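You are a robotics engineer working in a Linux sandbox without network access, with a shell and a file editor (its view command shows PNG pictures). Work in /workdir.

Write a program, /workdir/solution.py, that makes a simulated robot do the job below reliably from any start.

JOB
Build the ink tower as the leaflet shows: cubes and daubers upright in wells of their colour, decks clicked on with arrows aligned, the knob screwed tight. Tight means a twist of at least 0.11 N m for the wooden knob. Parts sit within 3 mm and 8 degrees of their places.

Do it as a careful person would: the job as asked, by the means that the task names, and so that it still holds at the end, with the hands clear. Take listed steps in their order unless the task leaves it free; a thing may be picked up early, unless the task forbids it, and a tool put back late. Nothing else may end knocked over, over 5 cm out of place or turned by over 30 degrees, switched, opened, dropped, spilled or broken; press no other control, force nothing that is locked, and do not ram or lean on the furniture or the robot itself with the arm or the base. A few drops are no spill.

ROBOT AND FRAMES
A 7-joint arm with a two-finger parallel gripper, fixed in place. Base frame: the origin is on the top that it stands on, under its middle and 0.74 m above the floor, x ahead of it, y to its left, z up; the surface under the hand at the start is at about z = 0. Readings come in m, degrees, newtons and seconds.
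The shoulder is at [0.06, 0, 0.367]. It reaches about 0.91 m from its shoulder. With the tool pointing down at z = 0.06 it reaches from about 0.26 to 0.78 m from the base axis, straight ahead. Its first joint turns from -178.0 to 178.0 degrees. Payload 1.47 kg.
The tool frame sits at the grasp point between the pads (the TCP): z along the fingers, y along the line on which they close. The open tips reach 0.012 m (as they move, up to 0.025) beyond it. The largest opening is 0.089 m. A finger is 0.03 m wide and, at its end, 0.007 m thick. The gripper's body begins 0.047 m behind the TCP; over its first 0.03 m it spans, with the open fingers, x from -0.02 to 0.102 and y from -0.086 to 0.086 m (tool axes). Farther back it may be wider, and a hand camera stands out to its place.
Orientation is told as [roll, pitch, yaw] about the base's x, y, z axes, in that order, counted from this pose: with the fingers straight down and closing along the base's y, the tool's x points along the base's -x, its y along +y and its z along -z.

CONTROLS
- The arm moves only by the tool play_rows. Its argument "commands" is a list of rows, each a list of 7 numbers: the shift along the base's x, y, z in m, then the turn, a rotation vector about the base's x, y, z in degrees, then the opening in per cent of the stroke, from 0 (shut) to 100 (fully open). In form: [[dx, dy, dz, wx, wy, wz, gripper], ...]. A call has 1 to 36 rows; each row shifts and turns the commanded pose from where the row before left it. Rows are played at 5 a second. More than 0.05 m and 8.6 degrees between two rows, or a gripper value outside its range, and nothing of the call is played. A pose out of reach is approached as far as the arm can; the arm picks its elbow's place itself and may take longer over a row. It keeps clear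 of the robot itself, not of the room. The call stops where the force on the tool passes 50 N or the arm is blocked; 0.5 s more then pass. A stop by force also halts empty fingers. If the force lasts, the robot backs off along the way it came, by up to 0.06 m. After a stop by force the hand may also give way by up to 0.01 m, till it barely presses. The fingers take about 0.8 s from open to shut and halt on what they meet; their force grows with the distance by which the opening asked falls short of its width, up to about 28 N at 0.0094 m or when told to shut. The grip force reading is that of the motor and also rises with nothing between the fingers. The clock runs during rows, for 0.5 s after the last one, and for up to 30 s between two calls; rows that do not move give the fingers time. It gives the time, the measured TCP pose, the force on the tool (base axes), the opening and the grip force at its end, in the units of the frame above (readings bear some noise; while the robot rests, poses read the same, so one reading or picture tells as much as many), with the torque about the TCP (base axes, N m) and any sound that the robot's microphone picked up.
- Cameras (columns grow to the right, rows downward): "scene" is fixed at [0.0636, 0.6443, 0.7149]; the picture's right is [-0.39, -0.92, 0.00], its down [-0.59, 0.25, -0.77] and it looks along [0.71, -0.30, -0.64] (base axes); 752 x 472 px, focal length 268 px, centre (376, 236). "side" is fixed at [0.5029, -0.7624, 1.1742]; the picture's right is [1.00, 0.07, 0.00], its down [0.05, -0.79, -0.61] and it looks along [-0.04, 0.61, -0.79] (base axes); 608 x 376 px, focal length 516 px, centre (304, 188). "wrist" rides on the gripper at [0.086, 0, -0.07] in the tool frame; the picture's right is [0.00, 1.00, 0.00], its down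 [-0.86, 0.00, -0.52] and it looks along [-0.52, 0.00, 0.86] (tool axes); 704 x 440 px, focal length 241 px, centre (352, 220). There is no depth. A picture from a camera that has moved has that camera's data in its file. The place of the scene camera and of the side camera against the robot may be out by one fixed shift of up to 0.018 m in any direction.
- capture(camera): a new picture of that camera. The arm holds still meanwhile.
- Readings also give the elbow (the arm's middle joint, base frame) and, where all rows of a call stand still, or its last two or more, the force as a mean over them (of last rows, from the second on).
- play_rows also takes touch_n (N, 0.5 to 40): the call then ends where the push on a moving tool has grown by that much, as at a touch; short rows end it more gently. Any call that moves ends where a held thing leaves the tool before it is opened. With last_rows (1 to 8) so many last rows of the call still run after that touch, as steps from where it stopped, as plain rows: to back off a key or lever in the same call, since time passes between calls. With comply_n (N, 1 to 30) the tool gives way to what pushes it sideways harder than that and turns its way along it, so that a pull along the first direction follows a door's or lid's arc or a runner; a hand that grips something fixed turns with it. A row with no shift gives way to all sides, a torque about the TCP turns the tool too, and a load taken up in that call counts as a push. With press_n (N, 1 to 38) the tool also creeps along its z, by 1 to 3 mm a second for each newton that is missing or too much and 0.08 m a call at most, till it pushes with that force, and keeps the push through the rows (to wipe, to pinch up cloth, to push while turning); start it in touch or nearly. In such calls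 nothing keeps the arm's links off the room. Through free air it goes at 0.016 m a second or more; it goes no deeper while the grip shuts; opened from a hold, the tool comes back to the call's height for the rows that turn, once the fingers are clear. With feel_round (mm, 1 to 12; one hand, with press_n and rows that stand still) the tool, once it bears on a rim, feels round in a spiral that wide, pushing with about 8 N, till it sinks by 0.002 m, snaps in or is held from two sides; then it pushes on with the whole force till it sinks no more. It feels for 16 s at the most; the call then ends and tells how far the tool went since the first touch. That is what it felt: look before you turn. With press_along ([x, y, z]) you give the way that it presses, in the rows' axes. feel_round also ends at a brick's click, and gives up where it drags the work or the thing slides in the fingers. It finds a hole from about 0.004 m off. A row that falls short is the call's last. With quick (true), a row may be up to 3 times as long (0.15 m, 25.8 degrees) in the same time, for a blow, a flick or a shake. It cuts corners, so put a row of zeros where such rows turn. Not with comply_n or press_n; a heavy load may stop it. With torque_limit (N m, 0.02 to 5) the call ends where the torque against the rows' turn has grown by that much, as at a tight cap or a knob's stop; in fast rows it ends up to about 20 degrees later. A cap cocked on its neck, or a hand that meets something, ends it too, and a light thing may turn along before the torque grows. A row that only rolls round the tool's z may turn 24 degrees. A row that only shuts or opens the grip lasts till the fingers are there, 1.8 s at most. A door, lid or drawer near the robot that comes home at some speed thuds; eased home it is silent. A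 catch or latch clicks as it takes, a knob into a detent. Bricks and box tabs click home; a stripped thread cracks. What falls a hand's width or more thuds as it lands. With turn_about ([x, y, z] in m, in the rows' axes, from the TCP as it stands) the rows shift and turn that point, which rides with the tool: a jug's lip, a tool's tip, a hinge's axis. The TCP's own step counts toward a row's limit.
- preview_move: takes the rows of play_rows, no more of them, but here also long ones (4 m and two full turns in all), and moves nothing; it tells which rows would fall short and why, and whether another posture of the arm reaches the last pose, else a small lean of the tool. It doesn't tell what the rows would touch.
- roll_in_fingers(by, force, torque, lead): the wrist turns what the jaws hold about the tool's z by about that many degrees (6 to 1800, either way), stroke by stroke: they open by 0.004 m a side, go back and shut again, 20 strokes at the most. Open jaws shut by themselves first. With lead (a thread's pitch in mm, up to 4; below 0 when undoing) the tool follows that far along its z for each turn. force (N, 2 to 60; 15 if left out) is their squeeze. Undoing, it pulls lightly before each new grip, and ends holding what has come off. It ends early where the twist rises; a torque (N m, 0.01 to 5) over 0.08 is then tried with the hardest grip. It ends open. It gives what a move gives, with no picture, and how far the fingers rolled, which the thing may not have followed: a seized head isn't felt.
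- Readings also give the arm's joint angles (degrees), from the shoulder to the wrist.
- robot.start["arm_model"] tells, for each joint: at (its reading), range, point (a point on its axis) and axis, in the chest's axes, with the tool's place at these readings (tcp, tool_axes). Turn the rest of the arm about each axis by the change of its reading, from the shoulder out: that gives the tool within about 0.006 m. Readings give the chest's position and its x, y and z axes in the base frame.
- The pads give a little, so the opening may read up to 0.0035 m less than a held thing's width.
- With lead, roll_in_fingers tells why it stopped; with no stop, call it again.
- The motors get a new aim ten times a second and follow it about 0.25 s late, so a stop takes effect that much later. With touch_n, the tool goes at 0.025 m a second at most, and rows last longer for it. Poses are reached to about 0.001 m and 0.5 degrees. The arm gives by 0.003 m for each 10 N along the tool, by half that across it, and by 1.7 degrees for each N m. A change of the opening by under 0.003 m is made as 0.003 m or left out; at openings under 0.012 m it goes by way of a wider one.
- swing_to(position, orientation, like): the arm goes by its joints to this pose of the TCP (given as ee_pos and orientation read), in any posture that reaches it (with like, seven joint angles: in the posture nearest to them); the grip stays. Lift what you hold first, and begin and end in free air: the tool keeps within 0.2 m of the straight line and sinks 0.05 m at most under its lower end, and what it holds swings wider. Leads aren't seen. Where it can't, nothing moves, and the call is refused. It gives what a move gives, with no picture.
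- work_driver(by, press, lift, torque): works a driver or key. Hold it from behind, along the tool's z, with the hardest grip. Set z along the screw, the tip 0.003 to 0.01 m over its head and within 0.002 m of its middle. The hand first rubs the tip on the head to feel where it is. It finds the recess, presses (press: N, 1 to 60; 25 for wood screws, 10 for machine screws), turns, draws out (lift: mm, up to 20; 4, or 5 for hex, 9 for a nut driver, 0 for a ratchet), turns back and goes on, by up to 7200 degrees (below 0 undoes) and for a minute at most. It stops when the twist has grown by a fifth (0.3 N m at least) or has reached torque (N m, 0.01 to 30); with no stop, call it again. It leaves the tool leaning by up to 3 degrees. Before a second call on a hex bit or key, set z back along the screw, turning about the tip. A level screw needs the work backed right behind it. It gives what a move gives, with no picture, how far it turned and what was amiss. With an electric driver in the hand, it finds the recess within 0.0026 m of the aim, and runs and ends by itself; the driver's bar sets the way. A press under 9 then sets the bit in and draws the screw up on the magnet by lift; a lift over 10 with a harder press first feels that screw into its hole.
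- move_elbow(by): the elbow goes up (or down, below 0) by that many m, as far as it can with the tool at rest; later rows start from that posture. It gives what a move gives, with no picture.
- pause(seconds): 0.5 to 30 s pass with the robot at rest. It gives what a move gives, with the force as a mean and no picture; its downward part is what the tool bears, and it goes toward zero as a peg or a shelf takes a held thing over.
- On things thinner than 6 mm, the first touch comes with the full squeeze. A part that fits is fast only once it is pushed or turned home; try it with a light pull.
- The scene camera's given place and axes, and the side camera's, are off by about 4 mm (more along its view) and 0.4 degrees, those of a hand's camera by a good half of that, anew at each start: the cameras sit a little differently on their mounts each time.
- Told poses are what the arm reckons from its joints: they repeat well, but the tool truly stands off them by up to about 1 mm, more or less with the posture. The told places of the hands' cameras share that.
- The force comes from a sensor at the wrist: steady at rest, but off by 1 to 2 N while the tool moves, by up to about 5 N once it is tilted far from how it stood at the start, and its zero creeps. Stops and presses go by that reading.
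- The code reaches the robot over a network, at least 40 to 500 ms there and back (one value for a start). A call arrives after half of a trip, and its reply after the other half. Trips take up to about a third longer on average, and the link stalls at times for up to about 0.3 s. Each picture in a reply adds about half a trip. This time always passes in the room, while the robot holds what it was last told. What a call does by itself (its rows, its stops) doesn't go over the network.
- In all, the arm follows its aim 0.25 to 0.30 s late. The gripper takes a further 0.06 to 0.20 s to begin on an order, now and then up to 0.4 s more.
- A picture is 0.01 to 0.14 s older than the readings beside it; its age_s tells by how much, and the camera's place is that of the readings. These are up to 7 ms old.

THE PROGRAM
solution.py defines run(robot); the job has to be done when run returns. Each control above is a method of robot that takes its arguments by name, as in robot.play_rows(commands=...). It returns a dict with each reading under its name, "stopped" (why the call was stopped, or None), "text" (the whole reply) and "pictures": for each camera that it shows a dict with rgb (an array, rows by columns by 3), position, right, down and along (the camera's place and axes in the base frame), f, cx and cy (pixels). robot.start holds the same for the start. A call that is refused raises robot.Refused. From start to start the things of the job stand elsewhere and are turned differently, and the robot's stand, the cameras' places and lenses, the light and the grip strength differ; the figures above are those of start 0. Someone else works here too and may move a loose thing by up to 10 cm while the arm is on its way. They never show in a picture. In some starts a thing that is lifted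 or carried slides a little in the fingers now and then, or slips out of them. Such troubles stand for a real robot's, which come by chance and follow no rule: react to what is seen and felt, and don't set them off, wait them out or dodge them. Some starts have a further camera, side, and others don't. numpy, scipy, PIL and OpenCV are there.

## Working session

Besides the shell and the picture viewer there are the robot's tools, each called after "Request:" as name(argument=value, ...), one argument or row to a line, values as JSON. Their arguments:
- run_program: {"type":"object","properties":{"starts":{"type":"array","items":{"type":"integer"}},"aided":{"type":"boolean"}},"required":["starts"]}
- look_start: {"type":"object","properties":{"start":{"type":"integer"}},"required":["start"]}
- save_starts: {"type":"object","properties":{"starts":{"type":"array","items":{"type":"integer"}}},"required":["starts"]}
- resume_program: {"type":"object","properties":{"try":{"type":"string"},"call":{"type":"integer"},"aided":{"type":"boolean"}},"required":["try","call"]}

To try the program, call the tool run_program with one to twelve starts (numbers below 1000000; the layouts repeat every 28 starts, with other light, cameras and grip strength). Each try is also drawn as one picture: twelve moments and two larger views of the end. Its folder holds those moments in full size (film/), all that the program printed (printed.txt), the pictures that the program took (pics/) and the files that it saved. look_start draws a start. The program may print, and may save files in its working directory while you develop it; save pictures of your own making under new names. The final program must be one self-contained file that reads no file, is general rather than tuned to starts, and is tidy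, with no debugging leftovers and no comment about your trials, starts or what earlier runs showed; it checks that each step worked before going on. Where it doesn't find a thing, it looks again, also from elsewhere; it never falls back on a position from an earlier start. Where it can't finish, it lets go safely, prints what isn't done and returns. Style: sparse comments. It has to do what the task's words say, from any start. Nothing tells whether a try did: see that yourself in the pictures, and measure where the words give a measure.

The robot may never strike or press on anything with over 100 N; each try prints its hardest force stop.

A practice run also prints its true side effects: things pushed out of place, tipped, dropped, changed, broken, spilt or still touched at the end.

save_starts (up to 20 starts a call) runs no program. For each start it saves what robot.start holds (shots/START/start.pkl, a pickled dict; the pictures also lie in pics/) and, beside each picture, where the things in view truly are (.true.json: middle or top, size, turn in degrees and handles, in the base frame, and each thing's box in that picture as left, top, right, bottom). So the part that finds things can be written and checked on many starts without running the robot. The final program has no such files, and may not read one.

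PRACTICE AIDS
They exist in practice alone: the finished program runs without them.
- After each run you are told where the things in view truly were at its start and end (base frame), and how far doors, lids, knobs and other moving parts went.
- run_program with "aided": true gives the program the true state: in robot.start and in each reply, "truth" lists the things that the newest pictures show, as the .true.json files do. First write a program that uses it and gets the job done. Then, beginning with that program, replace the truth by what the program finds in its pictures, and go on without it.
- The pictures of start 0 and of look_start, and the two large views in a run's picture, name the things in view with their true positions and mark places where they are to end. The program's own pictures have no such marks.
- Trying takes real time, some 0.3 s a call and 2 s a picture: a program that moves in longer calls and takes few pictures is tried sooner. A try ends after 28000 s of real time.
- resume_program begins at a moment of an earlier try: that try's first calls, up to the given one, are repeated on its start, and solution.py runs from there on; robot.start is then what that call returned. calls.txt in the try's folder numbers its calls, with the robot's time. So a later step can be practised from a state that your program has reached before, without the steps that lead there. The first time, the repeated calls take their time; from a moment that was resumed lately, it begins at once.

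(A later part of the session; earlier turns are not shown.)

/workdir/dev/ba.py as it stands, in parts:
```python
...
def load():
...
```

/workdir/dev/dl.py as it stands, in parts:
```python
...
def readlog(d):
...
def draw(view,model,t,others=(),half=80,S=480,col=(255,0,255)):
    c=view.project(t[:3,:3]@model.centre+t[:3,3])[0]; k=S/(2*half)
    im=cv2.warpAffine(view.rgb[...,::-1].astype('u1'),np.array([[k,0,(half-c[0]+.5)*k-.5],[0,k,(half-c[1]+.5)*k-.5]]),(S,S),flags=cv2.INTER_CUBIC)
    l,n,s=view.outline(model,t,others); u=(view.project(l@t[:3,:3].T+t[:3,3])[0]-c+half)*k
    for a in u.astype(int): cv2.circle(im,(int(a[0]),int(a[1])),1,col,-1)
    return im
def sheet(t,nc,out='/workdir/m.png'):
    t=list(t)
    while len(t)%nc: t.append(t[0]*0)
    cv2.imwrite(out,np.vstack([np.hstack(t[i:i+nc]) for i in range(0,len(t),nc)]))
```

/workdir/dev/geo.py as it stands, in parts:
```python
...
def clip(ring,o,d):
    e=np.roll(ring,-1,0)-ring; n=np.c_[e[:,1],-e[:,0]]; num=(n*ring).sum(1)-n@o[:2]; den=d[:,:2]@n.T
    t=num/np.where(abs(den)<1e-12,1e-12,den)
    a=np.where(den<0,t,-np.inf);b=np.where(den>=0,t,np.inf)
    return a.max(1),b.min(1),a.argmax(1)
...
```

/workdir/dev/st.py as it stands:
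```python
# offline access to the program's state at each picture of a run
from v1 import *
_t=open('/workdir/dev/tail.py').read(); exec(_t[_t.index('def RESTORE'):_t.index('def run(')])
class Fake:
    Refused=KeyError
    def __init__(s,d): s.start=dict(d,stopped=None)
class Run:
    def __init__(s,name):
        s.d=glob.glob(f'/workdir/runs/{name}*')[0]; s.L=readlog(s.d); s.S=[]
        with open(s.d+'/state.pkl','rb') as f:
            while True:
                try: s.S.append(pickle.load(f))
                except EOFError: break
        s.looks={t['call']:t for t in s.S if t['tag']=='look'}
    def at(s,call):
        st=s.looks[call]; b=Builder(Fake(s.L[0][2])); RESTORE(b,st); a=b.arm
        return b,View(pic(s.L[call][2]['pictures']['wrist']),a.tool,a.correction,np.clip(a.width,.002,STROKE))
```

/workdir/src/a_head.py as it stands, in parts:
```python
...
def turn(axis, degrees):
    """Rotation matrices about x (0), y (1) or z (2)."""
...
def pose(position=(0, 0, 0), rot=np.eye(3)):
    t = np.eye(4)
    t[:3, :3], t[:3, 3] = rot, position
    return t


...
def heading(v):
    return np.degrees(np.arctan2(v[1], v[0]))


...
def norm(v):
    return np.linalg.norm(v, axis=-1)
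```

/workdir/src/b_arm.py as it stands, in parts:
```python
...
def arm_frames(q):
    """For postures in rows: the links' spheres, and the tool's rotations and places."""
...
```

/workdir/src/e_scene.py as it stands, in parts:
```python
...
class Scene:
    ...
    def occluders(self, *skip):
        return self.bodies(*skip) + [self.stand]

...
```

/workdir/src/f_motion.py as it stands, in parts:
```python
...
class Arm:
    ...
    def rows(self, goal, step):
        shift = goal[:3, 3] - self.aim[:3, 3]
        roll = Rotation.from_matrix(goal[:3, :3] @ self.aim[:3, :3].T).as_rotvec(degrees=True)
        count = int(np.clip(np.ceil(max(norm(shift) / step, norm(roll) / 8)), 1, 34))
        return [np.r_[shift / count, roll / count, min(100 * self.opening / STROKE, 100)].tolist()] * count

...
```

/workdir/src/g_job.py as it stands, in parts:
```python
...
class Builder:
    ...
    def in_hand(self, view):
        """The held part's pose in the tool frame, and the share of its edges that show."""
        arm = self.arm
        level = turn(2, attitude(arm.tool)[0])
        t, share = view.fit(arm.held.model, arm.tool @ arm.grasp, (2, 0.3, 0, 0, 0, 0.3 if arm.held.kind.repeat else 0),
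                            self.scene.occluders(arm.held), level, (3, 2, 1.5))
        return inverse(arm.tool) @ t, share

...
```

Request:
run_program(
  starts=[0,43,49],
)

```text
start 0: the program ran to its end; ended at 824 s after 545 calls; force stops 0; side effects: none; picture: runs/016_start0/film.png
truly, at the start (base frame, m): tower base middle [0.36, -0.048, 0.03], turned -72.0 degrees; sealed pink cube middle [0.088, 0.313, 0.011], turned 74.0 degrees; sealed orange cube middle [0.612, -0.158, 0.011], turned -114.0 degrees; sealed red cube middle [0.372, 0.385, 0.011], turned 56.0 degrees; sealed purple cube middle [0.445, 0.164, 0.011], turned 68.0 degrees; sealed yellow cube middle [0.207, 0.031, 0.011], turned -1.0 degrees; sealed green cube middle [0.503, -0.151, 0.011], turned 56.0 degrees; sealed teal cube middle [0.195, 0.163, 0.011], turned -96.0 degrees; sealed blue cube middle [0.417, 0.092, 0.011], turned 105.0 degrees; pink dauber middle [0.526, -0.218, 0.02], turned -71.0 degrees; red dauber middle [0.239, 0.318, 0.02], turned 12.0 degrees; green dauber middle [0.714, -0.107, 0.02], turned -36.0 degrees; blue dauber middle [0.265, 0.358, 0.02], turned -9.0 degrees; cube deck middle [0.333, 0.214, 0.025], turned -139.0 degrees; dauber deck middle [0.509, 0.042, 0.033], turned 50.0 degrees; wooden knob middle [0.794, 0.005, 0.015], turned 100.0 degrees
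truly, at the end (base frame, m): tower base middle [0.36, -0.048, 0.03], turned -72.0 degrees; sealed pink cube middle [0.324, -0.029, 0.026], turned 18.0 degrees; sealed orange cube middle [0.342, -0.085, 0.026], turned -73.0 degrees; sealed red cube middle [0.396, -0.067, 0.026], turned 108.0 degrees; sealed purple cube middle [0.379, -0.011, 0.026], turned 18.0 degrees; sealed yellow cube middle [0.324, -0.03, 0.067], turned -72.0 degrees; sealed green cube middle [0.342, -0.084, 0.067], turned -162.0 degrees; sealed teal cube middle [0.397, -0.067, 0.067], turned 108.0 degrees; sealed blue cube middle [0.379, -0.012, 0.067], turned 17.0 degrees; pink dauber middle [0.324, -0.03, 0.117], turned 74.0 degrees; red dauber middle [0.342, -0.085, 0.117], turned 30.0 degrees; green dauber middle [0.396, -0.066, 0.117], turned 41.0 degrees; blue dauber middle [0.379, -0.012, 0.117], turned 38.0 degrees; cube deck middle [0.36, -0.048, 0.076], turned -72.0 degrees; dauber deck middle [0.36, -0.048, 0.125], turned -72.0 degrees; wooden knob middle [0.603, 0.001, 0.015], turned 167.0 degrees
Trouble: the cube deck has slid in the fingers
Trouble: there is no clear way
Trouble: the teal cube has slid in the fingers
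Trouble: the pink dauber has slid in the fingers
Trouble: the knob has slid in the fingers
Trouble: the knob has slid in the fingers
Trouble: the knob has slid in the fingers
Trouble: the knob has slid in the fingers
Trouble: the knob has slid in the fingers
Trouble: the knob slipped out of the fingers
Trouble: there is no way to take the knob
Trouble: there is no way to take the knob
Not done: knob

start 43: the program ran to its end; ended at 752 s after 1234 calls; force stops 0; side effects: none; picture: runs/016_start43/film.png
truly, at the start (base frame, m): tower base middle [0.312, 0.368, 0.03], turned 177.0 degrees; sealed pink cube middle [0.295, 0.587, 0.011], turned -126.0 degrees; sealed orange cube middle [0.37, 0.21, 0.011], turned -86.0 degrees; sealed red cube middle [0.388, 0.734, 0.011], turned 161.0 degrees; sealed purple cube middle [0.489, 0.693, 0.011], turned -4.0 degrees; sealed yellow cube middle [0.205, 0.741, 0.011], turned -14.0 degrees; sealed green cube middle [0.506, 0.125, 0.011], turned 27.0 degrees; sealed teal cube middle [0.203, 0.405, 0.011], turned 90.0 degrees; sealed blue cube middle [0.233, -0.033, 0.011], turned 144.0 degrees; pink dauber middle [0.255, 0.082, 0.02], turned -149.0 degrees; red dauber middle [0.316, 0.518, 0.02], turned 45.0 degrees; green dauber middle [0.383, 0.162, 0.02], turned -150.0 degrees; blue dauber middle [0.246, 0.529, 0.02], turned -172.0 degrees; cube deck middle [0.428, 0.5, 0.025], turned -90.0 degrees; dauber deck middle [0.069, 0.3, 0.033], turned 101.0 degrees; wooden knob middle [0.204, 0.468, 0.015], turned 145.0 degrees
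truly, at the end (base frame, m): tower base middle [0.312, 0.368, 0.03], turned 177.0 degrees; sealed pink cube middle [0.342, 0.395, 0.026], turned -3.0 degrees; sealed orange cube middle [0.284, 0.398, 0.026], turned -93.0 degrees; sealed red cube middle [0.282, 0.341, 0.026], turned 177.0 degrees; sealed purple cube middle [0.34, 0.338, 0.026], turned -3.0 degrees; sealed yellow cube middle [0.343, 0.395, 0.067], turned 176.0 degrees; sealed green cube middle [0.285, 0.399, 0.067], turned -4.0 degrees; sealed teal cube middle [0.281, 0.341, 0.067], turned -4.0 degrees; sealed blue cube middle [0.535, -0.03, 0.011], turned -174.0 degrees; pink dauber middle [0.255, 0.082, 0.02], turned -149.0 degrees; red dauber middle [0.316, 0.518, 0.02], turned 45.0 degrees; green dauber middle [0.383, 0.162, 0.02], turned -150.0 degrees; blue dauber middle [0.246, 0.529, 0.02], turned -172.0 degrees; cube deck middle [0.312, 0.368, 0.076], turned 176.0 degrees; dauber deck middle [0.069, 0.3, 0.033], turned 101.0 degrees; wooden knob middle [0.204, 0.468, 0.015], turned 145.0 degrees
Trouble: the tower cannot be measured
Trouble: the tower cannot be measured
Trouble: the tower cannot be measured
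Trouble: the tower cannot be measured
Trouble: there is no clear way
Trouble: there is no clear way
Trouble: there is no clear way
Trouble: there is no clear way
Trouble: there is no clear way
Trouble: there is no clear way
Trouble: there is no clear way
Trouble: there is no clear way
Trouble: there is no clear way
Trouble: there is no clear way
Not done: blue cube, dauber deck, pink dauber, red dauber, green dauber, blue dauber, knob

start 49: the program ran to its end; ended at 612 s after 353 calls; force stops 0; side effects: none; picture: runs/016_start49/film.png
truly, at the start (base frame, m): tower base middle [0.143, -0.298, 0.03], turned -89.0 degrees; sealed pink cube middle [0.243, -0.271, 0.011], turned -102.0 degrees; sealed orange cube middle [0.291, -0.475, 0.011], turned 79.0 degrees; sealed red cube middle [0.314, -0.226, 0.011], turned 123.0 degrees; sealed purple cube middle [0.284, -0.152, 0.011], turned 162.0 degrees; sealed yellow cube middle [0.2, -0.086, 0.011], turned -86.0 degrees; sealed green cube middle [0.089, -0.581, 0.011], turned 92.0 degrees; sealed teal cube middle [0.392, -0.253, 0.011], turned 85.0 degrees; sealed blue cube middle [0.349, -0.435, 0.011], turned -41.0 degrees; pink dauber middle [0.225, -0.55, 0.02], turned 4.0 degrees; red dauber middle [0.132, -0.195, 0.02], turned 98.0 degrees; green dauber middle [0.236, -0.366, 0.02], turned 120.0 degrees; blue dauber middle [0.34, -0.116, 0.02], turned -45.0 degrees; cube deck middle [0.355, 0.12, 0.025], turned -27.0 degrees; dauber deck middle [0.249, -0.649, 0.033], turned 11.0 degrees; wooden knob middle [0.172, -0.451, 0.015], turned -1.0 degrees
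truly, at the end (base frame, m): tower base middle [0.143, -0.298, 0.03], turned -89.0 degrees; sealed pink cube middle [0.115, -0.269, 0.026], turned -180.0 degrees; sealed orange cube middle [0.115, -0.327, 0.026], turned 90.0 degrees; sealed red cube middle [0.172, -0.331, 0.029], turned -90.0 degrees; sealed purple cube middle [0.284, -0.152, 0.011], turned 162.0 degrees; sealed yellow cube middle [0.2, -0.086, 0.011], turned -86.0 degrees; sealed green cube middle [0.089, -0.581, 0.011], turned 92.0 degrees; sealed teal cube middle [0.392, -0.253, 0.011], turned 85.0 degrees; sealed blue cube middle [0.349, -0.435, 0.011], turned -41.0 degrees; pink dauber middle [0.225, -0.55, 0.02], turned 4.0 degrees; red dauber middle [0.132, -0.195, 0.02], turned 98.0 degrees; green dauber middle [0.236, -0.366, 0.02], turned 120.0 degrees; blue dauber middle [0.34, -0.116, 0.02], turned -45.0 degrees; cube deck middle [0.355, 0.12, 0.025], turned -27.0 degrees; dauber deck middle [0.249, -0.649, 0.033], turned 11.0 degrees; wooden knob middle [0.172, -0.451, 0.015], turned -1.0 degrees
Trouble: the views of the tower base disagree
Trouble: the red cube slipped out of the fingers
Trouble: the red cube is nowhere to be seen
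Trouble: the red cube is nowhere to be seen
Trouble: the red cube is nowhere to be seen
Trouble: the red cube is nowhere to be seen
Trouble: the red cube is nowhere to be seen
Trouble: the red cube is nowhere to be seen
Trouble: the red cube is nowhere to be seen
Not done: red cube, purple cube, cube deck, yellow cube, green cube, teal cube, blue cube, dauber deck, pink dauber, red dauber, green dauber, blue dauber, knob
```

```bash
cd /workdir; f=runs/016_start0/my.txt; grep -v 'swing\|play\|confirm' $f | grep -A200 '== knob' | cut -c1-130 | head -70; grep -B7 -A3 'TROUBLE there is no clear' $f | cut -c1-170; grep -B2 'slid in' $f | grep 'in hand' | head -3
```

```text
== knob call 440 time 649.9
   pick knob cost 73 [ 60. -25.] [ 0.  0. 90.] aside
   seen [-1.49  3.23  0.  ]
   gripped [-0.71 -0.05  0.33] share 0.53
   set down [ 0.63 -0.06  0.03] [-180.  -25.]
   pick knob cost 9 [-180.   -0.] [ 0.  0. 90.] 
   seen [ 0.9  -0.34 -0.  ]
   gripped [-0.19  0.   -0.  ] share 0.38
   seat cost 11
   in hand [-1.05 -0.14 -0.  ] share 0.39 0.0296
!! TROUBLE the knob has slid in the fingers call 467
   set down [ 0.62 -0.06  0.04] [-180.   -0.]
   pick knob cost 0 [-180.   -0.] [ 0.  0. 90.] 
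   seen [ 0.2   0.12 -0.  ]
   gripped [-0.3  -0.03  0.  ] share 0.47
   seat cost 11
   in hand [-0.88 -0.07  0.  ] share 0.44 0.03
!! TROUBLE the knob has slid in the fingers call 484
   set down [ 0.62 -0.06  0.04] [-180.   -0.]
   pick knob cost 0 [-180.   -0.] [ 0.  0. 90.] 
   seen [ 0.36 -0.29  0.  ]
   gripped [-0.13 -0.01  0.  ] share 0.47
   seat cost 11
   in hand [-1.17 -0.04 -0.  ] share 0.52 0.03
!! TROUBLE the knob has slid in the fingers call 501
   set down [ 0.62 -0.06  0.04] [-180.   -0.]
   pick knob cost 0 [-180.   -0.] [ 0.  0. 90.] 
   seen [-0.18  0.18  0.  ]
   gripped [ 0.4  -0.04 -0.  ] share 0.43
   seat cost 11
   in hand [-1.02  0.02 -0.  ] share 0.53 0.0296
!! TROUBLE the knob has slid in the fingers call 518
   set down [ 0.62 -0.06  0.04] [-180.   -0.]
   pick knob cost 0 [-180.   -0.] [ 0.  0. 90.] 
   seen [-0.02  0.15 -0.  ]
   gripped [-0.64 -0.03 -0.  ] share 0.42
   seat cost 11
   in hand [-1.12 -0.06 -0.  ] share 0.48 0.0296
!! TROUBLE the knob has slid in the fingers call 535
   set down [ 0.62 -0.06  0.04] [-180.   -0.]
!! TROUBLE the knob slipped out of the fingers call 538
   search knob ['knob']
      found knob 0.72 [ 0.59 -0.    0.02] lean 90
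   search knob []
!! TROUBLE there is no way to take the knob call 543
!! TROUBLE there is no way to take the knob call 543
END real 1345 cpu 115 calls 545
      REFUSED [ -73.    7.   73.  142.  104.  -16. -116.] [-43. -12.  40. 152.  57.  13. -74.]
      REFUSED [ -73.    7.   73.  142.  104.  -16. -116.] [-26. -12.   9. 148.  23.  23. -38.]
      REFUSED [ -73.    7.   73.  142.  104.  -16. -116.] [-38.  -8.  25. 147.  43.  13. -57.]
      swing [ 506.23 -131.8   228.07] [-179.   34.] [ -66.    4.   63.  143.   92.  -10. -104.] dq 1 280.0  
      REFUSED [ -66.    4.   63.  143.   93.  -10. -105.] [-26. -12.   9. 148.  23.  23. -38.]
      REFUSED [ -66.    4.   63.  143.   93.  -10. -105.] [-36.  -8.  23. 147.  41.  15. -54.]
      REFUSED [ -66.    4.   63.  143.   93.  -10. -105.] [-40.  -7.  28. 146.  48.  12. -61.]
!! TROUBLE there is no clear way call 188
   set down [0.34 0.18 0.03] [-30.  -0.]
      REFUSED [ -66.    4.   63.  143.   93.  -10. -105.] [  33.    1.   -0.  157.    0.   22. -117.]
      REFUSED [ -66.    4.   63.  143.   93.  -10. -105.] [   8.    2.   16.  154.   23.   14. -114.]
   in hand [ 0.17  0.03 -0.  ] share 0.09 0.018
   in hand [ 0.6  -0.01  0.  ] share 0.08 0.032
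   in hand [-0.73  0.05  0.  ] share 0.47 0.018
```

```bash
cd /workdir; f=runs/016_start43/my.txt; grep -v 'swing\|play\|REFUSED' $f | grep -A45 '== blue cube' | cut -c1-130; grep -c REFUSED $f; grep -B4 -m1 -A3 REFUSED $f | cut -c1-170; f=runs/016_start49/my.txt; grep -A32 '== red cube' $f | cut -c1-190; head -12 $f | grep -v swing
```

```text
== blue cube call 312 time 565.4
   pick blue cube cost 117 [-217.   -0.] [ 58.77 -12.08  60.  ] 
   seen [ 1.86  2.71 -0.  ]
   gripped [ 0.07 -0.12  0.  ] share 0.84
   seat cost 109
!! TROUBLE there is no clear way call 437
   set down [0.38 0.04 0.03] [-30.  -0.]
!! TROUBLE there is no clear way call 525
   set down [0.38 0.04 0.03] [-60.  -0.]
!! TROUBLE there is no clear way call 613
   set down [0.38 0.04 0.03] [-90.  -0.]
!! TROUBLE there is no clear way call 701
   set down [0.38 0.04 0.03] [-120.   -0.]
!! TROUBLE there is no clear way call 789
   set down [0.38 0.04 0.03] [-150.   -0.]
!! TROUBLE there is no clear way call 877
   set down [0.38 0.04 0.03] [-180.   -0.]
!! TROUBLE there is no clear way call 965
   set down [0.38 0.04 0.03] [-210.   -0.]
!! TROUBLE there is no clear way call 1053
   set down [0.38 0.04 0.03] [-240.   -0.]
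!! TROUBLE there is no clear way call 1141
   set down [0.38 0.04 0.03] [90. -0.]
!! TROUBLE there is no clear way call 1229
END real 1860 cpu 157 calls 1234
902
   gripped [ 0.07 -0.12  0.  ] share 0.84
      play [291.9 -44.1  93.3] [ 0.2  -0.62  0.25] 0.032 [0.3, -0.3, -0.2]   
   seat cost 109
      swing [291.79 -44.11 143.38] [-217.    0.] [ -41.    6.   32.  146.  173.  -29. -146.] dq 1 585.7  
      REFUSED [ -41.    6.   33.  146.  172.  -29. -144.] [ 23.   7.  10. 138.  52.  18. -68.]
      REFUSED [ -41.    6.   33.  146.  172.  -29. -144.] [ 14.   7.  13. 139.  69.  11. -79.]
      swing [406.77 -59.71 152.03] [-195.   20.] [ -23.    7.   27.  144.  138.  -16. -123.] dq 2 587.6  
      REFUSED [ -25.    7.   29.  144.  138.  -16. -122.] [ 50.   8.   0. 135.  -0.  38. -35.]
== red cube call 64 time 130.2
   pick red cube cost 4 [-147.    0.] [ 0.  0. 90.] 
      swing [ 314.71 -225.95  123.05] [-147.    0.] [-42.   2.   0. 156.  -0.  22. -74.] dq 10 132.9  
      play [ 315.  -225.9  123.2] [0.29 0.05 0.15] 0.0708 [-0.1, -0.4, 0.3]   
   seen [-0.43  0.    0.  ]
      play [ 314.5 -225.6  105.3] [0.21 0.35 0.25] 0.046 [-0.3, 0.0, 0.0]   
      play [ 314.3 -225.9   33.2] [0.01 0.05 0.15] 0.046 [0.1, 0.1, 0.1] {'touch_n': 7}  
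      play [ 314.2 -225.9   33.2] [-0.09  0.05  0.15] 0.0319 [0.2, 0.0, 0.3]   
   gripped [-0.68 -0.04 -0.  ] share 0.75
      play [ 314.5 -225.2  123. ] [ 0.21  0.75 -0.05] 0.0319 [-0.2, 0.1, 0.0]   
   seat cost 91
      swing [ 172.83 -326.44  138.14] [ 0. -0.] [-71.  -0.  -0. 155.  -0.  26. 109.] dq 11 148.5  
   in hand [-0.03 -0.   -0.  ] share 0.94 0.0319
   tower [-0.37  0.08  0.72] z 0.80 yaw -0.08 share 0.94
      play [ 171.2 -326.6  119.1] [-0.59 -0.23  0.1 ] 0.0319 [0.0, 0.1, 0.3]   
!! TROUBLE the red cube slipped out of the fingers call 77
      play [ 171.7 -326.5  134. ] [ 0.24 -0.2   0.2 ] 0.0 [-0.2, 0.3, -0.1] {'touch_n': 8}  
      swing [ 171.98 -326.33  220.  ] [-23.  -0.] [-71. -14.   0. 151.   0.  43. 132.] dq 2 156.8  
   search red cube ['red cube']
      swing [ 171.98 -326.33  220.  ] [65.  0.] [-71. -14.   0. 151.   0.  43.  44.] dq 0 159.8  
   search red cube ['red cube']
      swing [ 171.98 -326.33  220.  ] [-207.    0.] [-71. -14.   0. 151.   0.  43. -44.] dq 2 162.8  
   search red cube ['red cube']
      swing [ 171.98 -326.33  220.  ] [-119.   -0.] [ -71.  -14.    0.  151.    0.   43. -132.] dq 4 165.8  
   search red cube ['red cube']
      swing [352.16 112.49 220.  ] [-27.   0.] [  21.  -21.   -0.  157.   -0.   44. -132.] dq 1 168.8  
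   search red cube ['red cube']
      swing [352.16 112.49 220.  ] [-203.    0.] [ 21. -21.   0. 157.   0.  44.  44.] dq 0 173.6  
   search red cube ['red cube']
      swing [352.16 112.49 220.  ] [69.  0.] [ 21. -21.   0. 157.   0.  44. 132.] dq 0 176.6  
   search red cube ['red cube']
      swing [ 377.22 -449.94  237.55] [-7. -0.] [-55.  21.  -0. 106.   0.  54. 132.] dq 2 179.5  
      swing [ 227.46 -576.16  220.  ] [-26.  -0.] [-74.  31.  -0.  93.   0.  56. 132.] dq 3 180.8  
      play [ -32.9 -520.6  360.3] [0.3 0.  0.3] 0.0889 [0.0, 0.0, 0.1]   
      found cube deck 0.80 [ 0.35  0.11 -0.  ] lean 0
survey [ 0.46 -0.29] 0.0 ['dauber deck']
calibrated [-0.92  0.74  0.67] [ 143.67 -296.93] [0.64 0.32 0.93 0.82]
```

```bash
cd /workdir/dev; export OMP_NUM_THREADS=1 OPENBLAS_NUM_THREADS=1; cat > q2.py <<'E'
from v1 import *
import collections
np.set_printoptions(precision=0,suppress=True,linewidth=200)
seen=set(); texts=collections.Counter()
for d in ['013_start0','013_start1','015_start10','016_start0','016_start43','016_start49']:
    L=readlog('../runs/'+d); q=None
    for n,kw,o in L:
        if n=='swing_to':
            g=np.array(kw['like']); key=(tuple((q/4).round()),tuple((g/4).round()))
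            ok=isinstance(o,dict)
            if not ok: texts[o[:300]]+=1
            if key not in seen and (not ok or q[5]*g[5]<0 or max(abs(q[4]),abs(g[4]))>60):
                seen.add(key)
                P=np.linspace(q,g,41); fr=arm_frames(P); tcp=fr[2]
                dev=norm(tcp-np.linspace(tcp[0],tcp[-1],41)).max(); sink=tcp[[0,-1],2].min()-tcp[:,2].min()
                tilt=np.degrees(np.arccos(-fr[1][:,2,2])).max()
                if len(seen)<60: print(d[-2:],'ok ' if ok else 'REF',q,g,'dev %.2f sink %.3f tilt %.0f'%(dev,sink,tilt), 'got %s'%np.array(o['joint angles']) if ok and abs(o['joint angles']-g).max()>8 else '')
        if isinstance(o,dict) and 'joint angles' in o: q=np.array(o['joint angles'])
print(texts)
E
python q2.py
```

```text
t1 ok  [  30.   17.  -58.  154. -137.  -22.  119.] [  33.    8.  -53.  147. -167.  -29.  156.] dev 0.01 sink 0.000 tilt 1 
t1 REF [  34.    8.  -55.  147. -166.  -29.  154.] [-17.  11. -28. 142. -83.   1. 144.] dev 0.08 sink 0.004 tilt 29 
t1 REF [  34.    8.  -55.  147. -166.  -29.  154.] [-17.   7. -28. 141. -83.   5. 144.] dev 0.08 sink 0.002 tilt 33 
t1 REF [  34.    8.  -55.  147. -166.  -29.  154.] [ -76.   -5.   58.  145. -173.  -38.  163.] dev 0.02 sink 0.000 tilt 6 
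t1 REF [  34.    8.  -55.  147. -166.  -29.  154.] [-17.   4. -27. 140. -83.   9. 144.] dev 0.09 sink 0.001 tilt 37 
t1 ok  [  34.    8.  -55.  147. -166.  -29.  154.] [  92.    8. -112.  135. -171.  -48.  160.] dev 0.01 sink 0.000 tilt 1 got [  82.   12. -105.  135. -165.  -49.  154.]
t1 REF [  82.   12. -105.  135. -165.  -49.  154.] [  7.  12. -53. 136. -83. -10. 144.] dev 0.09 sink 0.003 tilt 37 
t1 REF [  82.   12. -105.  135. -165.  -49.  154.] [  7.   9. -53. 135. -83.  -5. 144.] dev 0.10 sink 0.016 tilt 40 
t1 ok  [  82.   12. -105.  135. -165.  -49.  154.] [ 103.   12. -126.  130. -168.  -58.  158.] dev 0.00 sink 0.000 tilt 0 got [  85.   22. -116.  132. -157.  -60.  144.]
t1 REF [  85.   22. -116.  132. -157.  -60.  144.] [  9.  17. -58. 134. -79. -15. 139.] dev 0.09 sink 0.000 tilt 38 
t1 REF [  85.   22. -116.  132. -157.  -60.  144.] [ 34.  12. -58. 144. -79. -19. 138.] dev 0.06 sink 0.000 tilt 34 
t1 REF [  85.   22. -116.  132. -157.  -60.  144.] [ 34.   7. -58. 144. -79. -14. 138.] dev 0.06 sink 0.000 tilt 36 
t1 ok  [  85.   22. -116.  132. -157.  -60.  144.] [ 105.   16. -131.  125. -167.  -66.  154.] dev 0.00 sink 0.000 tilt 0 got [  95.   20. -125.  125. -162.  -68.  149.]
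t1 ok  [  95.   20. -125.  125. -162.  -68.  149.] [ 39.  11. -63. 141. -81. -23. 141.] dev 0.06 sink 0.000 tilt 38 
t1 REF [ 36.  10. -59. 141. -81. -22. 140.] [-17.   1.  -0. 157.   0.  22. 133.] dev 0.06 sink 0.000 tilt 38 
t1 REF [ 36.  10. -59. 141. -81. -22. 140.] [-17.  -9.  -0. 156.  -0.  33. 133.] dev 0.07 sink 0.000 tilt 38 
t1 REF [ 36.  10. -59. 141. -81. -22. 140.] [-17. -17.  -0. 153.  -0.  44. 133.] dev 0.08 sink 0.000 tilt 38 
t1 REF [ 36.  10. -59. 141. -81. -22. 140.] [-17. -24.  -0. 146.  -0.  58. 133.] dev 0.10 sink 0.000 tilt 39 
t1 REF [ 36.  10. -59. 141. -81. -22. 140.] [-17.   1.   0. 157.  -0.  22. 103.] dev 0.06 sink 0.000 tilt 38 
t1 REF [ 36.  10. -59. 141. -81. -22. 140.] [-17.  -9.  -0. 156.  -0.  33. 103.] dev 0.07 sink 0.000 tilt 38 
t1 REF [ 36.  10. -59. 141. -81. -22. 140.] [-17. -17.  -0. 153.  -0.  44. 103.] dev 0.08 sink 0.000 tilt 38 
t1 REF [ 36.  10. -59. 141. -81. -22. 140.] [-17. -24.  -0. 146.  -0.  58. 103.] dev 0.10 sink 0.000 tilt 39 
t1 REF [ 36.  10. -59. 141. -81. -22. 140.] [-17.   1.   0. 157.  -0.  22.  73.] dev 0.06 sink 0.000 tilt 38 
t1 REF [ 36.  10. -59. 141. -81. -22. 140.] [-17.  -9.   0. 156.   0.  33.  73.] dev 0.07 sink 0.000 tilt 38 
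t1 REF [ 36.  10. -59. 141. -81. -22. 140.] [-17. -17.   0. 153.   0.  44.  73.] dev 0.08 sink 0.000 tilt 38 
t1 REF [ 36.  10. -59. 141. -81. -22. 140.] [-17. -24.   0. 146.   0.  58.  73.] dev 0.10 sink 0.000 tilt 39 
t1 REF [ 36.  10. -59. 141. -81. -22. 140.] [-17.   1.  -0. 157.   0.  22.  43.] dev 0.06 sink 0.000 tilt 38 
t1 REF [ 36.  10. -59. 141. -81. -22. 140.] [-17.  -9.   0. 156.   0.  33.  43.] dev 0.07 sink 0.000 tilt 38 
t1 REF [ 36.  10. -59. 141. -81. -22. 140.] [-17. -17.   0. 153.   0.  44.  43.] dev 0.08 sink 0.000 tilt 38 
t1 REF [ 36.  10. -59. 141. -81. -22. 140.] [-17. -24.   0. 146.   0.  58.  43.] dev 0.10 sink 0.000 tilt 39 
t1 REF [ 36.  10. -59. 141. -81. -22. 140.] [-18.   1.   0. 157.  -0.  22. 163.] dev 0.06 sink 0.000 tilt 38 
t1 REF [ 36.  10. -59. 141. -81. -22. 140.] [-17.  -9.   0. 156.   0.  33. 163.] dev 0.07 sink 0.000 tilt 38 
t1 REF [ 36.  10. -59. 141. -81. -22. 140.] [-17. -17.   0. 153.   0.  44. 163.] dev 0.08 sink 0.000 tilt 38 
t1 REF [ 36.  10. -59. 141. -81. -22. 140.] [-17. -24.   0. 146.   0.  58. 163.] dev 0.10 sink 0.000 tilt 39 
t1 REF [ 36.  10. -59. 141. -81. -22. 140.] [-17.   1.  -0. 157.   0.  22.  13.] dev 0.06 sink 0.000 tilt 38 
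t1 REF [ 36.  10. -59. 141. -81. -22. 140.] [-17.  -9.   0. 156.   0.  33.  13.] dev 0.07 sink 0.000 tilt 38 
t1 REF [ 36.  10. -59. 141. -81. -22. 140.] [-17. -17.   0. 153.   0.  44.  13.] dev 0.08 sink 0.000 tilt 38 
t1 REF [ 36.  10. -59. 141. -81. -22. 140.] [-17. -24.   0. 146.   0.  58.  13.] dev 0.10 sink 0.000 tilt 39 
t0 ok  [ -8. -17.  -1. 161.  -0.  35. -26.] [ -33.    1.   43.  142.  138.  -24. -132.] dev 0.12 sink 0.000 tilt 36 got [ -22.    1.   32.  142.  138.  -24. -132.]
t0 ok  [ -22.    1.   32.  142.  138.  -24. -132.] [ -39.    5.   54.  138.  173.  -39. -158.] dev 0.01 sink 0.005 tilt 24 
t0 ok  [ -38.    5.   53.  138.  174.  -39. -159.] [   3.   12.   12.  151.  172.  -18. -156.] dev 0.01 sink 0.000 tilt 1 
t0 ok  [ -15.   13.   35.  152.  157.  -18. -137.] [ -39.    6.   54.  138.  173.  -39. -158.] dev 0.01 sink 0.000 tilt 1 
t0 REF [ -40.    6.   55.  138.  173.  -40. -158.] [-13. -19.  11. 162.  35.  21. -51.] dev 0.14 sink 0.004 tilt 36 
t0 REF [ -40.    6.   55.  138.  173.  -40. -158.] [-16. -16.  16. 159.  52.  14. -64.] dev 0.11 sink 0.004 tilt 36 
t0 REF [ -40.    6.   55.  138.  173.  -40. -158.] [ -28.   -5.   36.  148.  112.  -13. -111.] dev 0.04 sink 0.004 tilt 34 
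t0 ok  [ -40.    6.   55.  138.  173.  -40. -158.] [ -31.   -2.   41.  145.  130.  -20. -124.] dev 0.02 sink 0.004 tilt 28 got [ -41.   -3.   50.  145.  131.  -20. -126.]
t0 REF [ -41.   -3.   50.  145.  131.  -20. -126.] [ -6. -25.  -0. 168.  -0.  37. -24.] dev 0.11 sink 0.000 tilt 36 
t0 REF [ -41.   -3.   50.  145.  131.  -20. -126.] [-15. -19.  13. 163.  33.  22. -50.] dev 0.07 sink 0.000 tilt 37 
t0 REF [ -41.   -3.   50.  145.  131.  -20. -126.] [-18. -17.  18. 160.  46.  17. -60.] dev 0.06 sink 0.000 tilt 36 
t0 REF [ -41.   -3.   50.  145.  131.  -20. -126.] [-22. -15.  23. 158.  59.  11. -70.] dev 0.04 sink 0.000 tilt 36 
t0 REF [ -41.   -3.   50.  145.  131.  -20. -126.] [ -6. -34.  -0. 165.  -0.  50. -24.] dev 0.13 sink 0.000 tilt 39 
t0 REF [ -41.   -3.   50.  145.  131.  -20. -126.] [-15. -26.  13. 160.  33.  32. -50.] dev 0.08 sink 0.000 tilt 39 
t0 REF [ -41.   -3.   50.  145.  131.  -20. -126.] [-18. -23.  18. 158.  46.  25. -60.] dev 0.07 sink 0.000 tilt 39 
t0 REF [ -41.   -3.   50.  145.  131.  -20. -126.] [-22. -20.  23. 156.  59.  18. -70.] dev 0.05 sink 0.000 tilt 39 
t0 REF [ -41.   -3.   50.  145.  131.  -20. -126.] [-25. -17.  28. 154.  72.  11. -80.] dev 0.03 sink 0.000 tilt 39 
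t0 REF [ -41.   -3.   50.  145.  131.  -20. -126.] [-112.   10.  108.  130.  164.  -35. -171.] dev 0.03 sink 0.004 tilt 28 
t0 ok  [ -41.   -3.   50.  145.  131.  -20. -126.] [ -94.    7.   93.  134.  156.  -31. -160.] dev 0.01 sink 0.004 tilt 28 
t0 ok  [ -94.   10.   95.  134.  149.  -32. -153.] [-112.   10.  108.  130.  164.  -35. -171.] dev 0.00 sink 0.000 tilt 20 got [-103.   19.  106.  132.  147.  -38. -153.]
t0 REF [-103.   19.  106.  132.  147.  -38. -153.] [ -6. -25.  -0. 168.  -0.  37. -24.] dev 0.13 sink 0.000 tilt 34 
Counter({'REFUSED it found no way there; nothing moved': 1001})/workdir/dev/q2.py:16: RuntimeWarning: invalid value encountered in arccos
  tilt=np.degrees(np.arccos(-fr[1][:,2,2])).max()
```

```bash
cd /workdir/dev; export OMP_NUM_THREADS=1 OPENBLAS_NUM_THREADS=1; cat > q2.py <<'E'
from v1 import *
import collections
np.set_printoptions(precision=0,suppress=True,linewidth=200)
D=[]
for d in sorted(glob.glob('../runs/0*')):
    if not os.path.exists(d+'/log.pkl'): continue
    L=readlog(d); q=None
    for n,kw,o in L:
        if n=='swing_to' and 'like' in kw:
            g=np.array(kw['like']); ok=isinstance(o,dict)
            D.append((d[8:],q,g,ok,last['width'],last['finger_force'],np.array(o['joint angles']) if ok else None))
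        if isinstance(o,dict) and 'joint angles' in o: q=np.array(o['joint angles']); last=o
pickle.dump(D,open('/tmp/swings.pkl','wb'))
c=collections.Counter((ok,f>3,bool(q[5]*g[5]<0)) for d,q,g,ok,w,f,r in D); print('ok,holding,crossing',c)
for d,q,g,ok,w,f,r in D:
    if ok and (q[5]*g[5]<0 or max(abs(q[4]),abs(g[4]))>45 and abs(q[4]-g[4])>25): print(d,'ok',q,g,'hold' if f>3 else '', r if abs(r-g).max()>8 else '')
seen=set()
for d,q,g,ok,w,f,r in D:
    k=(tuple((q/10).round()))
    if not ok and (f<3 or q[5]*g[5]>0) and (k,tuple((g/25).round())) not in seen: seen.add((k,tuple((g/25).round()))); print(d,'REF',q,g,'hold' if f>3 else '')
E
python q2.py | cut -c1-190 | head -70
```

```text
ok,holding,crossing Counter({(False, True, True): 992, (True, True, False): 332, (True, False, False): 256, (False, True, False): 10, (True, False, True): 5, (True, True, True): 4})
005_start10 ok [-99. -52.  64. 122.  46.  88. 131.] [-10. -22.   0. 134.   0.  69. 135.]  
005_start10 ok [ -10.  -22.   -1.  134.   -0.   69. -135.] [ 66. -81. -45. 157. -45.  97. -81.]  
005_start10 ok [ 65. -89. -67. 167. -67.  94. -78.] [  0. -10.   1. 178.   1.  12. -44.]  
006_start3 ok [-16.  -6.  -5. 163.  -3.  22. -13.] [ 66. -39. -52. 179. -50.  39.  52.]  
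006_start3 ok [ 73. -45. -61. 178. -59.  46.  58.] [-11.  -7.   0. 163.   0.  24.  -3.] hold 
013_start1 ok [  30.   17.  -58.  154. -137.  -22.  119.] [  33.    8.  -53.  147. -167.  -29.  156.] hold 
013_start1 ok [  95.   20. -125.  125. -162.  -68.  149.] [ 39.  11. -63. 141. -81. -23. 141.] hold 
014_start10 ok [-99. -52.  64. 122.  46.  88. 131.] [-10. -18.  -0. 130.  -0.  68. 132.]  
015_start10 ok [-99. -52.  64. 122.  46.  88. 131.] [-10. -18.  -0. 130.  -0.  68. 132.]  
016_start0 ok [ -8. -17.  -1. 161.  -0.  35. -26.] [ -33.    1.   43.  142.  138.  -24. -132.]  [ -22.    1.   32.  142.  138.  -24. -132.]
016_start0 ok [ -22.    1.   32.  142.  138.  -24. -132.] [ -39.    5.   54.  138.  173.  -39. -158.]  
016_start0 ok [ -40.    6.   55.  138.  173.  -40. -158.] [ -31.   -2.   41.  145.  130.  -20. -124.] hold [ -41.   -3.   50.  145.  131.  -20. -126.]
016_start0 ok [-103.   19.  106.  132.  147.  -38. -153.] [ -74.    6.   74.  143.  103.  -16. -114.] hold 
016_start0 ok [ -66.    4.   63.  143.   93.  -10. -105.] [ -31.   -6.   41.  144.   60.   14. -109.] hold 
016_start0 ok [ -34.   -7.   43.  144.   61.   14. -109.] [  33.  -25.    0.  147.    0.   58. -117.] hold 
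016_start43 ok [64. 67.  2. 56.  1. 33. -7.] [ 70.  28.  10. 130.   0.  -3. -12.] hold 
016_start43 ok [ 70.  28.  10. 130.  -3.  -2.  -9.] [ 82.  34.   0. 105.  -0.  41.  -8.]  
016_start43 ok [ 55.  10.   2. 142.  -0.  28. -30.] [61. 64. -3. 75.  0. -4.  4.]  
016_start43 ok [62. 64. -4. 75.  5. -4. -1.] [62. 44. -4. 95.  4.  7. -0.] hold 
016_start43 ok [62. 44. -4. 95.  5.  7. -1.] [ 35.  35.  -0. 139. -27. -40.   4.] hold 
016_start43 ok [ 12.  22.  26. 139. -26. -10.   1.] [ 46.  32.  -0. 109.   0.  39. -44.]  
016_start43 ok [ 55.   3.   2. 142.  -0.  35. -29.] [ -18.    5.   25.  145.  130.  -13. -117.]  
016_start43 ok [ -23.    5.   30.  146.  128.  -13. -115.] [ -42.    6.   33.  146.  173.  -29. -146.]  
016_start43 ok [ -41.    6.   33.  146.  172.  -29. -144.] [ -23.    7.   27.  144.  138.  -16. -123.] hold 
016_start43 ok [ -25.    7.   29.  144.  138.  -16. -122.] [ -38.    4.   32.  133.  171.  -29. -164.] hold 
016_start43 ok [ -45.    5.   40.  133.  169.  -29. -162.] [ -21.    5.   30.  134.  127.  -12. -130.] hold 
016_start43 ok [  46.   26.  -41.  134.  143.   10. -136.] [ -4.  -2.   0. 114.   0.  68.  -9.]  
006_start3 REF [-38.  13.   0. 118.   0.  49. -23.] [-63. -60.  53. 165.  48.  70. -42.] hold
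013_start1 REF [  34.    8.  -55.  147. -166.  -29.  154.] [ -76.   -5.   58.  145. -173.  -38.  163.] hold
013_start1 REF [  82.   12. -105.  135. -165.  -49.  154.] [  7.  12. -53. 136. -83. -10. 144.] hold
013_start1 REF [  85.   22. -116.  132. -157.  -60.  144.] [  9.  17. -58. 134. -79. -15. 139.] hold
013_start1 REF [  85.   22. -116.  132. -157.  -60.  144.] [ 34.  12. -58. 144. -79. -19. 138.] hold
016_start0 REF [ -40.    6.   55.  138.  173.  -40. -158.] [ -28.   -5.   36.  148.  112.  -13. -111.] hold
016_start0 REF [ -41.   -3.   50.  145.  131.  -20. -126.] [-112.   10.  108.  130.  164.  -35. -171.] hold
```

```bash
cd /workdir/dev; export OMP_NUM_THREADS=1 OPENBLAS_NUM_THREADS=1; cat > q3.py <<'E'
from v1 import *
np.set_printoptions(precision=0,suppress=True,linewidth=200)
D=pickle.load(open('/tmp/swings.pkl','rb')); rows=[]; seen=set()
ang=lambda a,b:np.degrees(np.arccos(np.clip((a*b).sum(-1),-1,1)))
for d,q,g,ok,w,f,r in D:
    k=(tuple((q/3).round()),tuple((g/3).round()))
    if f<3 or k in seen: continue
    seen.add(k)
    P=np.linspace(q,r if ok else g,41); L,R,tcp=arm_frames(P); up=R[:,2,:]; z=R[:,:,2]
    a0=ang(up,up[0]); a1=ang(up,up[-1]); tilt=ang(z,np.array([0,0,-1]))
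    z0=ang(z,z[0]); z1=ang(z,z[-1])
    rows.append((ok,a0.max(),a0.max()-a0[-1],np.minimum(a0,a1).max(),tilt.max()-max(tilt[0],tilt[-1]),tilt.max(),(a0+a1).max()-a0[-1],np.minimum(z0,z1).max(),q,g))
names='a0max over min01 tiltover tilt detour zmin01'.split()
for j,n in enumerate(names):
    A=np.array([r[j+1] for r in rows if r[0]]); B=np.array([r[j+1] for r in rows if not r[0]])
    print(n,'ok top',np.sort(A)[::-1][:10],'ref low',np.sort(B)[:14],len(B))
for r in sorted([r for r in rows if not r[0]],key=lambda r:r[3])[:12]: print(np.array(r[1:8]),r[8],r[9])
print()
for r in sorted([r for r in rows if r[0]],key=lambda r:-r[3])[:10]: print(np.array(r[1:8]),r[8],r[9])
E
python q3.py
```

```text
a0max ok top [38. 34. 28. 20. 20. 17. 11. 11. 11. 11.] ref low [ 5.  6.  7.  7.  8.  8.  8.  8.  8.  9.  9.  9.  9. 10.] 346
over ok top [3. 3. 1. 1. 1. 1. 1. 1. 1. 1.] ref low [0. 0. 0. 0. 0. 0. 0. 0. 0. 0. 0. 0. 0. 0.] 346
min01 ok top [20. 18. 14. 10. 10.  8.  7.  7.  6.  6.] ref low [3. 4. 5. 5. 5. 5. 5. 5. 5. 5. 6. 6. 6. 6.] 346
tiltover ok top [3. 3. 2. 2. 1. 1. 1. 1. 1. 1.] ref low [0. 0. 0. 0. 0. 0. 0. 0. 0. 0. 0. 0. 0. 0.] 346
tilt ok top [45. 45. 38. 37. 35. 35. 35. 35. 34. 34.] ref low [ 6. 10. 28. 29. 33. 33. 33. 33. 33. 33. 33. 34. 34. 34.] 346
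detour ok top [14.  7.  7.  6.  3.  3.  3.  3.  3.  3.] ref low [0. 0. 0. 0. 0. 0. 0. 0. 0. 1. 1. 1. 1. 1.] 346
zmin01 ok top [22. 21. 20. 19. 14. 12. 11. 10.  8.  7.] ref low [5. 5. 6. 6. 6. 7. 7. 8. 8. 8. 8. 8. 9. 9.] 346
[ 8.  3.  3.  3. 42.  6. 11.] [ -23.    6.   31.  133.  127.  -13. -131.] [ -9.  -6.  17. 143.  70.  13. -96.]
[ 7.  0.  4.  2. 35.  3.  8.] [ -73.    7.   73.  142.  104.  -16. -116.] [-43. -12.  40. 152.  57.  13. -74.]
[12.  2.  5.  3. 46.  5. 14.] [ -23.    6.   31.  133.  127.  -13. -131.] [ -9.  -9.  17. 140.  70.  19. -96.]
[ 9.  0.  5.  1. 37.  1.  5.] [ -66.    4.   63.  143.   93.  -10. -105.] [-40.  -7.  28. 146.  48.  12. -61.]
[ 8.  0.  5.  2. 37.  2.  5.] [ -66.    4.   63.  143.   93.  -10. -105.] [-40.  -5.  28. 144.  49.  11. -63.]
[ 5.  1.  5.  5. 39.  9. 11.] [ -23.    6.   31.  133.  127.  -13. -131.] [ -6.  -4.  14. 147.  57.  12. -88.]
[ 9.  0.  5.  5. 39. 10. 13.] [ -23.    6.   31.  133.  127.  -13. -131.] [ -3.  -5.  11. 149.  45.  17. -80.]
[11.  0.  5.  1. 34.  2.  8.] [ -73.    7.   73.  142.  104.  -16. -116.] [-36. -11.  33. 157.  47.  13. -65.]
[ 8.  0.  5.  5. 39.  7. 11.] [ -23.    6.   31.  133.  127.  -13. -131.] [ -6.  -4.  14. 147.  57.  12. -71.]
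[10.  0.  5.  2. 35.  4. 10.] [ -73.    7.   73.  142.  104.  -16. -116.] [-36. -16.  33. 154.  47.  20. -65.]
[10.  1.  6.  2. 43.  4. 18.] [ -23.    6.   31.  133.  127.  -13. -131.] [ 10.   4.  17. 133.  70.  14. -88.]
[10.  0.  6.  2. 39.  1.  7.] [ -66.    4.   63.  143.   93.  -10. -105.] [-45.  -3.  35. 139.  55.  13. -69.]

[38.  0. 20.  0. 38.  3. 22.] [  95.   20. -125.  125. -162.  -68.  149.] [ 39.  11. -63. 141. -81. -23. 141.]
[34.  0. 18.  0. 34.  2. 20.] [ -34.   -7.   43.  144.   61.   14. -109.] [  33.  -25.    0.  147.    0.   58. -117.]
[28.  0. 14.  0. 28.  0. 14.] [ -40.    6.   55.  138.  173.  -40. -158.] [ -31.   -2.   41.  145.  130.  -20. -124.]
[20.  0. 10.  0. 34.  0. 11.] [ -45.    5.   40.  133.  169.  -29. -162.] [ -21.    5.   30.  134.  127.  -12. -130.]
[20.  0. 10.  0. 20.  0. 10.] [ -41.    6.   33.  146.  172.  -29. -144.] [ -23.    7.   27.  144.  138.  -16. -123.]
[17.  0.  8.  0. 33.  0.  8.] [-103.   19.  106.  132.  147.  -38. -153.] [ -74.    6.   74.  143.  103.  -16. -114.]
[11.  0.  7.  0. 45.  3.  7.] [62. 44. -4. 95.  5.  7. -1.] [ 35.  35.  -0. 139. -27. -40.   4.]
[ 7.  1.  7.  0. 25. 14. 19.] [ -5.  57.   0.  60.  20.  57. 105.] [-5. 57.  0. 63. -2. 85. -4.]
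[11.  0.  6.  0. 28.  1.  6.] [ -41.   -3.   50.  145.  131.  -20. -126.] [ -94.    7.   93.  134.  156.  -31. -160.]
[11.  0.  6.  2. 37.  1. 12.] [ -66.    4.   63.  143.   93.  -10. -105.] [ -31.   -6.   41.  144.   60.   14. -109.]
```

```bash
cd /workdir; f=runs/016_start43/my.txt; grep -v 'swing\|play\|REFUSED\|confirm' $f | grep -B14 -A3 -m2 'cannot be measured' | cut -c1-130; grep '^==\|TROUBLE' $f | head -20; sed -n 28,60p dev/dl.py; cat dev/h1.py
```

```text
   seen [-0.06  0.2  -0.  ]
   gripped [-0.34 -0.17  0.  ] share 0.51
   seat cost 18
   in hand [ 0.11  0.04 -0.  ] share 0.53 0.018
   tower [0.   0.56 0.03] z 0.04 yaw -2.27 share 0.28
      found tower base 0.83 [0.31 0.37 0.  ] lean 0
   seat cost 0
   in hand [ 0.13  0.05 -0.  ] share 0.55 0.018
   tower [-0.82 -0.63  0.03] z 0.03 yaw -0.03 share 0.37
      found tower base 0.84 [0.31 0.37 0.  ] lean 0
   seat cost 1
   in hand [ 0.12  0.05 -0.  ] share 0.59 0.018
   tower [0.59 0.21 0.12] z 0.12 yaw -0.05 share 0.32
      found tower base 0.83 [0.31 0.37 0.  ] lean 0
!! TROUBLE the tower cannot be measured call 144
   set down [0.16 0.62 0.05] [-150.   -0.]
   pick cube deck cost 5 [-150.   -0.] [ 0.  0. 90.] 
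   seen [ 0.11 -1.08 -0.  ]
   gripped [-0.33 -0.08  0.  ] share 0.52
   seat cost 10
   in hand [-0.01  0.01  0.  ] share 0.54 0.018
   tower [-0.72 -0.94  0.16] z 0.16 yaw 0.24 share 0.34
      found tower base 0.81 [0.31 0.37 0.  ] lean 0
   seat cost 0
   in hand [0.02 0.02 0.  ] share 0.55 0.018
   tower [ 0.79 -2.16  0.08] z 0.08 yaw 4.92 share 0.35
      found tower base 0.82 [0.31 0.37 0.  ] lean 0
   seat cost 0
   in hand [ 0.04  0.01 -0.  ] share 0.56 0.018
   tower [ 0.26 -0.98  0.06] z 0.06 yaw 1.77 share 0.37
      found tower base 0.83 [0.31 0.37 0.  ] lean 0
!! TROUBLE the tower cannot be measured call 165
   set down [0.16 0.62 0.05] [-150.   -0.]
   pick cube deck cost 5 [-150.   -0.] [ 0.  0. 90.] 
   seen [ 0.24 -0.23  0.  ]
== pink cube call 17 time 53.5
== orange cube call 36 time 89.2
== red cube call 56 time 119.7
== purple cube call 91 time 175.9
== cube deck call 127 time 230.9
!! TROUBLE the tower cannot be measured call 144
!! TROUBLE the tower cannot be measured call 165
!! TROUBLE the tower cannot be measured call 186
!! TROUBLE the tower cannot be measured call 207
== yellow cube call 239 time 448.4
== green cube call 272 time 500.2
== teal cube call 292 time 530.6
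== blue cube call 312 time 565.4
!! TROUBLE there is no clear way call 437
!! TROUBLE there is no clear way call 525
!! TROUBLE there is no clear way call 613
!! TROUBLE there is no clear way call 701
!! TROUBLE there is no clear way call 789
!! TROUBLE there is no clear way call 877
!! TROUBLE there is no clear way call 965
    return th
def draw(view,model,t,others=(),half=80,S=480,col=(255,0,255)):
    c=view.project(t[:3,:3]@model.centre+t[:3,3])[0]; k=S/(2*half)
    im=cv2.warpAffine(view.rgb[...,::-1].astype('u1'),np.array([[k,0,(half-c[0]+.5)*k-.5],[0,k,(half-c[1]+.5)*k-.5]]),(S,S),flags=cv2.INTER_CUBIC)
    l,n,s=view.outline(model,t,others); u=(view.project(l@t[:3,:3].T+t[:3,3])[0]-c+half)*k
    for a in u.astype(int): cv2.circle(im,(int(a[0]),int(a[1])),1,col,-1)
    return im
def sheet(t,nc,out='/workdir/m.png'):
    t=list(t)
    while len(t)%nc: t.append(t[0]*0)
    cv2.imwrite(out,np.vstack([np.hstack(t[i:i+nc]) for i in range(0,len(t),nc)]))
from st import *
r=Run(sys.argv[1]); ims=[]
for c in [c for c,s in r.looks.items() if s['held'] and c>=int(sys.argv[2])][:int(sys.argv[3])]:
    b,v=r.at(c); a=b.arm
    g,sh=b.in_hand(v); print(c,a.held.name,(g-a.grasp)[:3,3]*1000,'%.2f'%sh)
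    ims.append(draw(v,a.held.model,a.tool@a.grasp,b.scene.occluders(a.held),half=int(sys.argv[4]) if len(sys.argv)>4 else 55,S=400))
sheet(ims,4)
```

```bash
cd /workdir/dev; export OMP_NUM_THREADS=1 OPENBLAS_NUM_THREADS=1; cat > q4.py <<'E'
from st import *
r=Run('016_start43'); ims=[]
for c in [c for c,s in r.looks.items() if s['held']=='cube deck'][1:3]:
    b,v=r.at(c); sc=b.scene; T=sc.tower
    t=pose((.3125,.368,0),turn(2,176.6))
    print(c,T.pose[:3,3]*1000,heading(T.pose[:,0]),b.arm.tool[:3,3])
    ims.append(draw(v,T.model,T.pose,sc.occluders(T),half=90,S=500))
r=Run('016_start0')
for c in [c for c,s in r.looks.items() if s['held']=='knob'][2:6]:
    b,v=r.at(c); a=b.arm
    g,sh=b.in_hand(v); print(c,a.held.name,(g-a.grasp)[:3,3]*1000,'%.2f'%sh)
    ims.append(draw(v,a.held.model,a.tool@g,b.scene.occluders(a.held),half=55,S=500))
sheet(ims,3)
E
python q4.py
```

```text
140 [312.06 368.15   0.01] 176.77022838783992 [0.31 0.37 0.19]
142 [312.09 368.19   0.  ] 175.38673362635524 [0.31 0.37 0.19]
464 knob [-0.19  0.   -0.  ] 0.38
467 knob [-1.05 -0.14 -0.  ] 0.39
469 knob [-0.17 -0.01  0.  ] 0.59
481 knob [-0.3  -0.03  0.  ] 0.47
```

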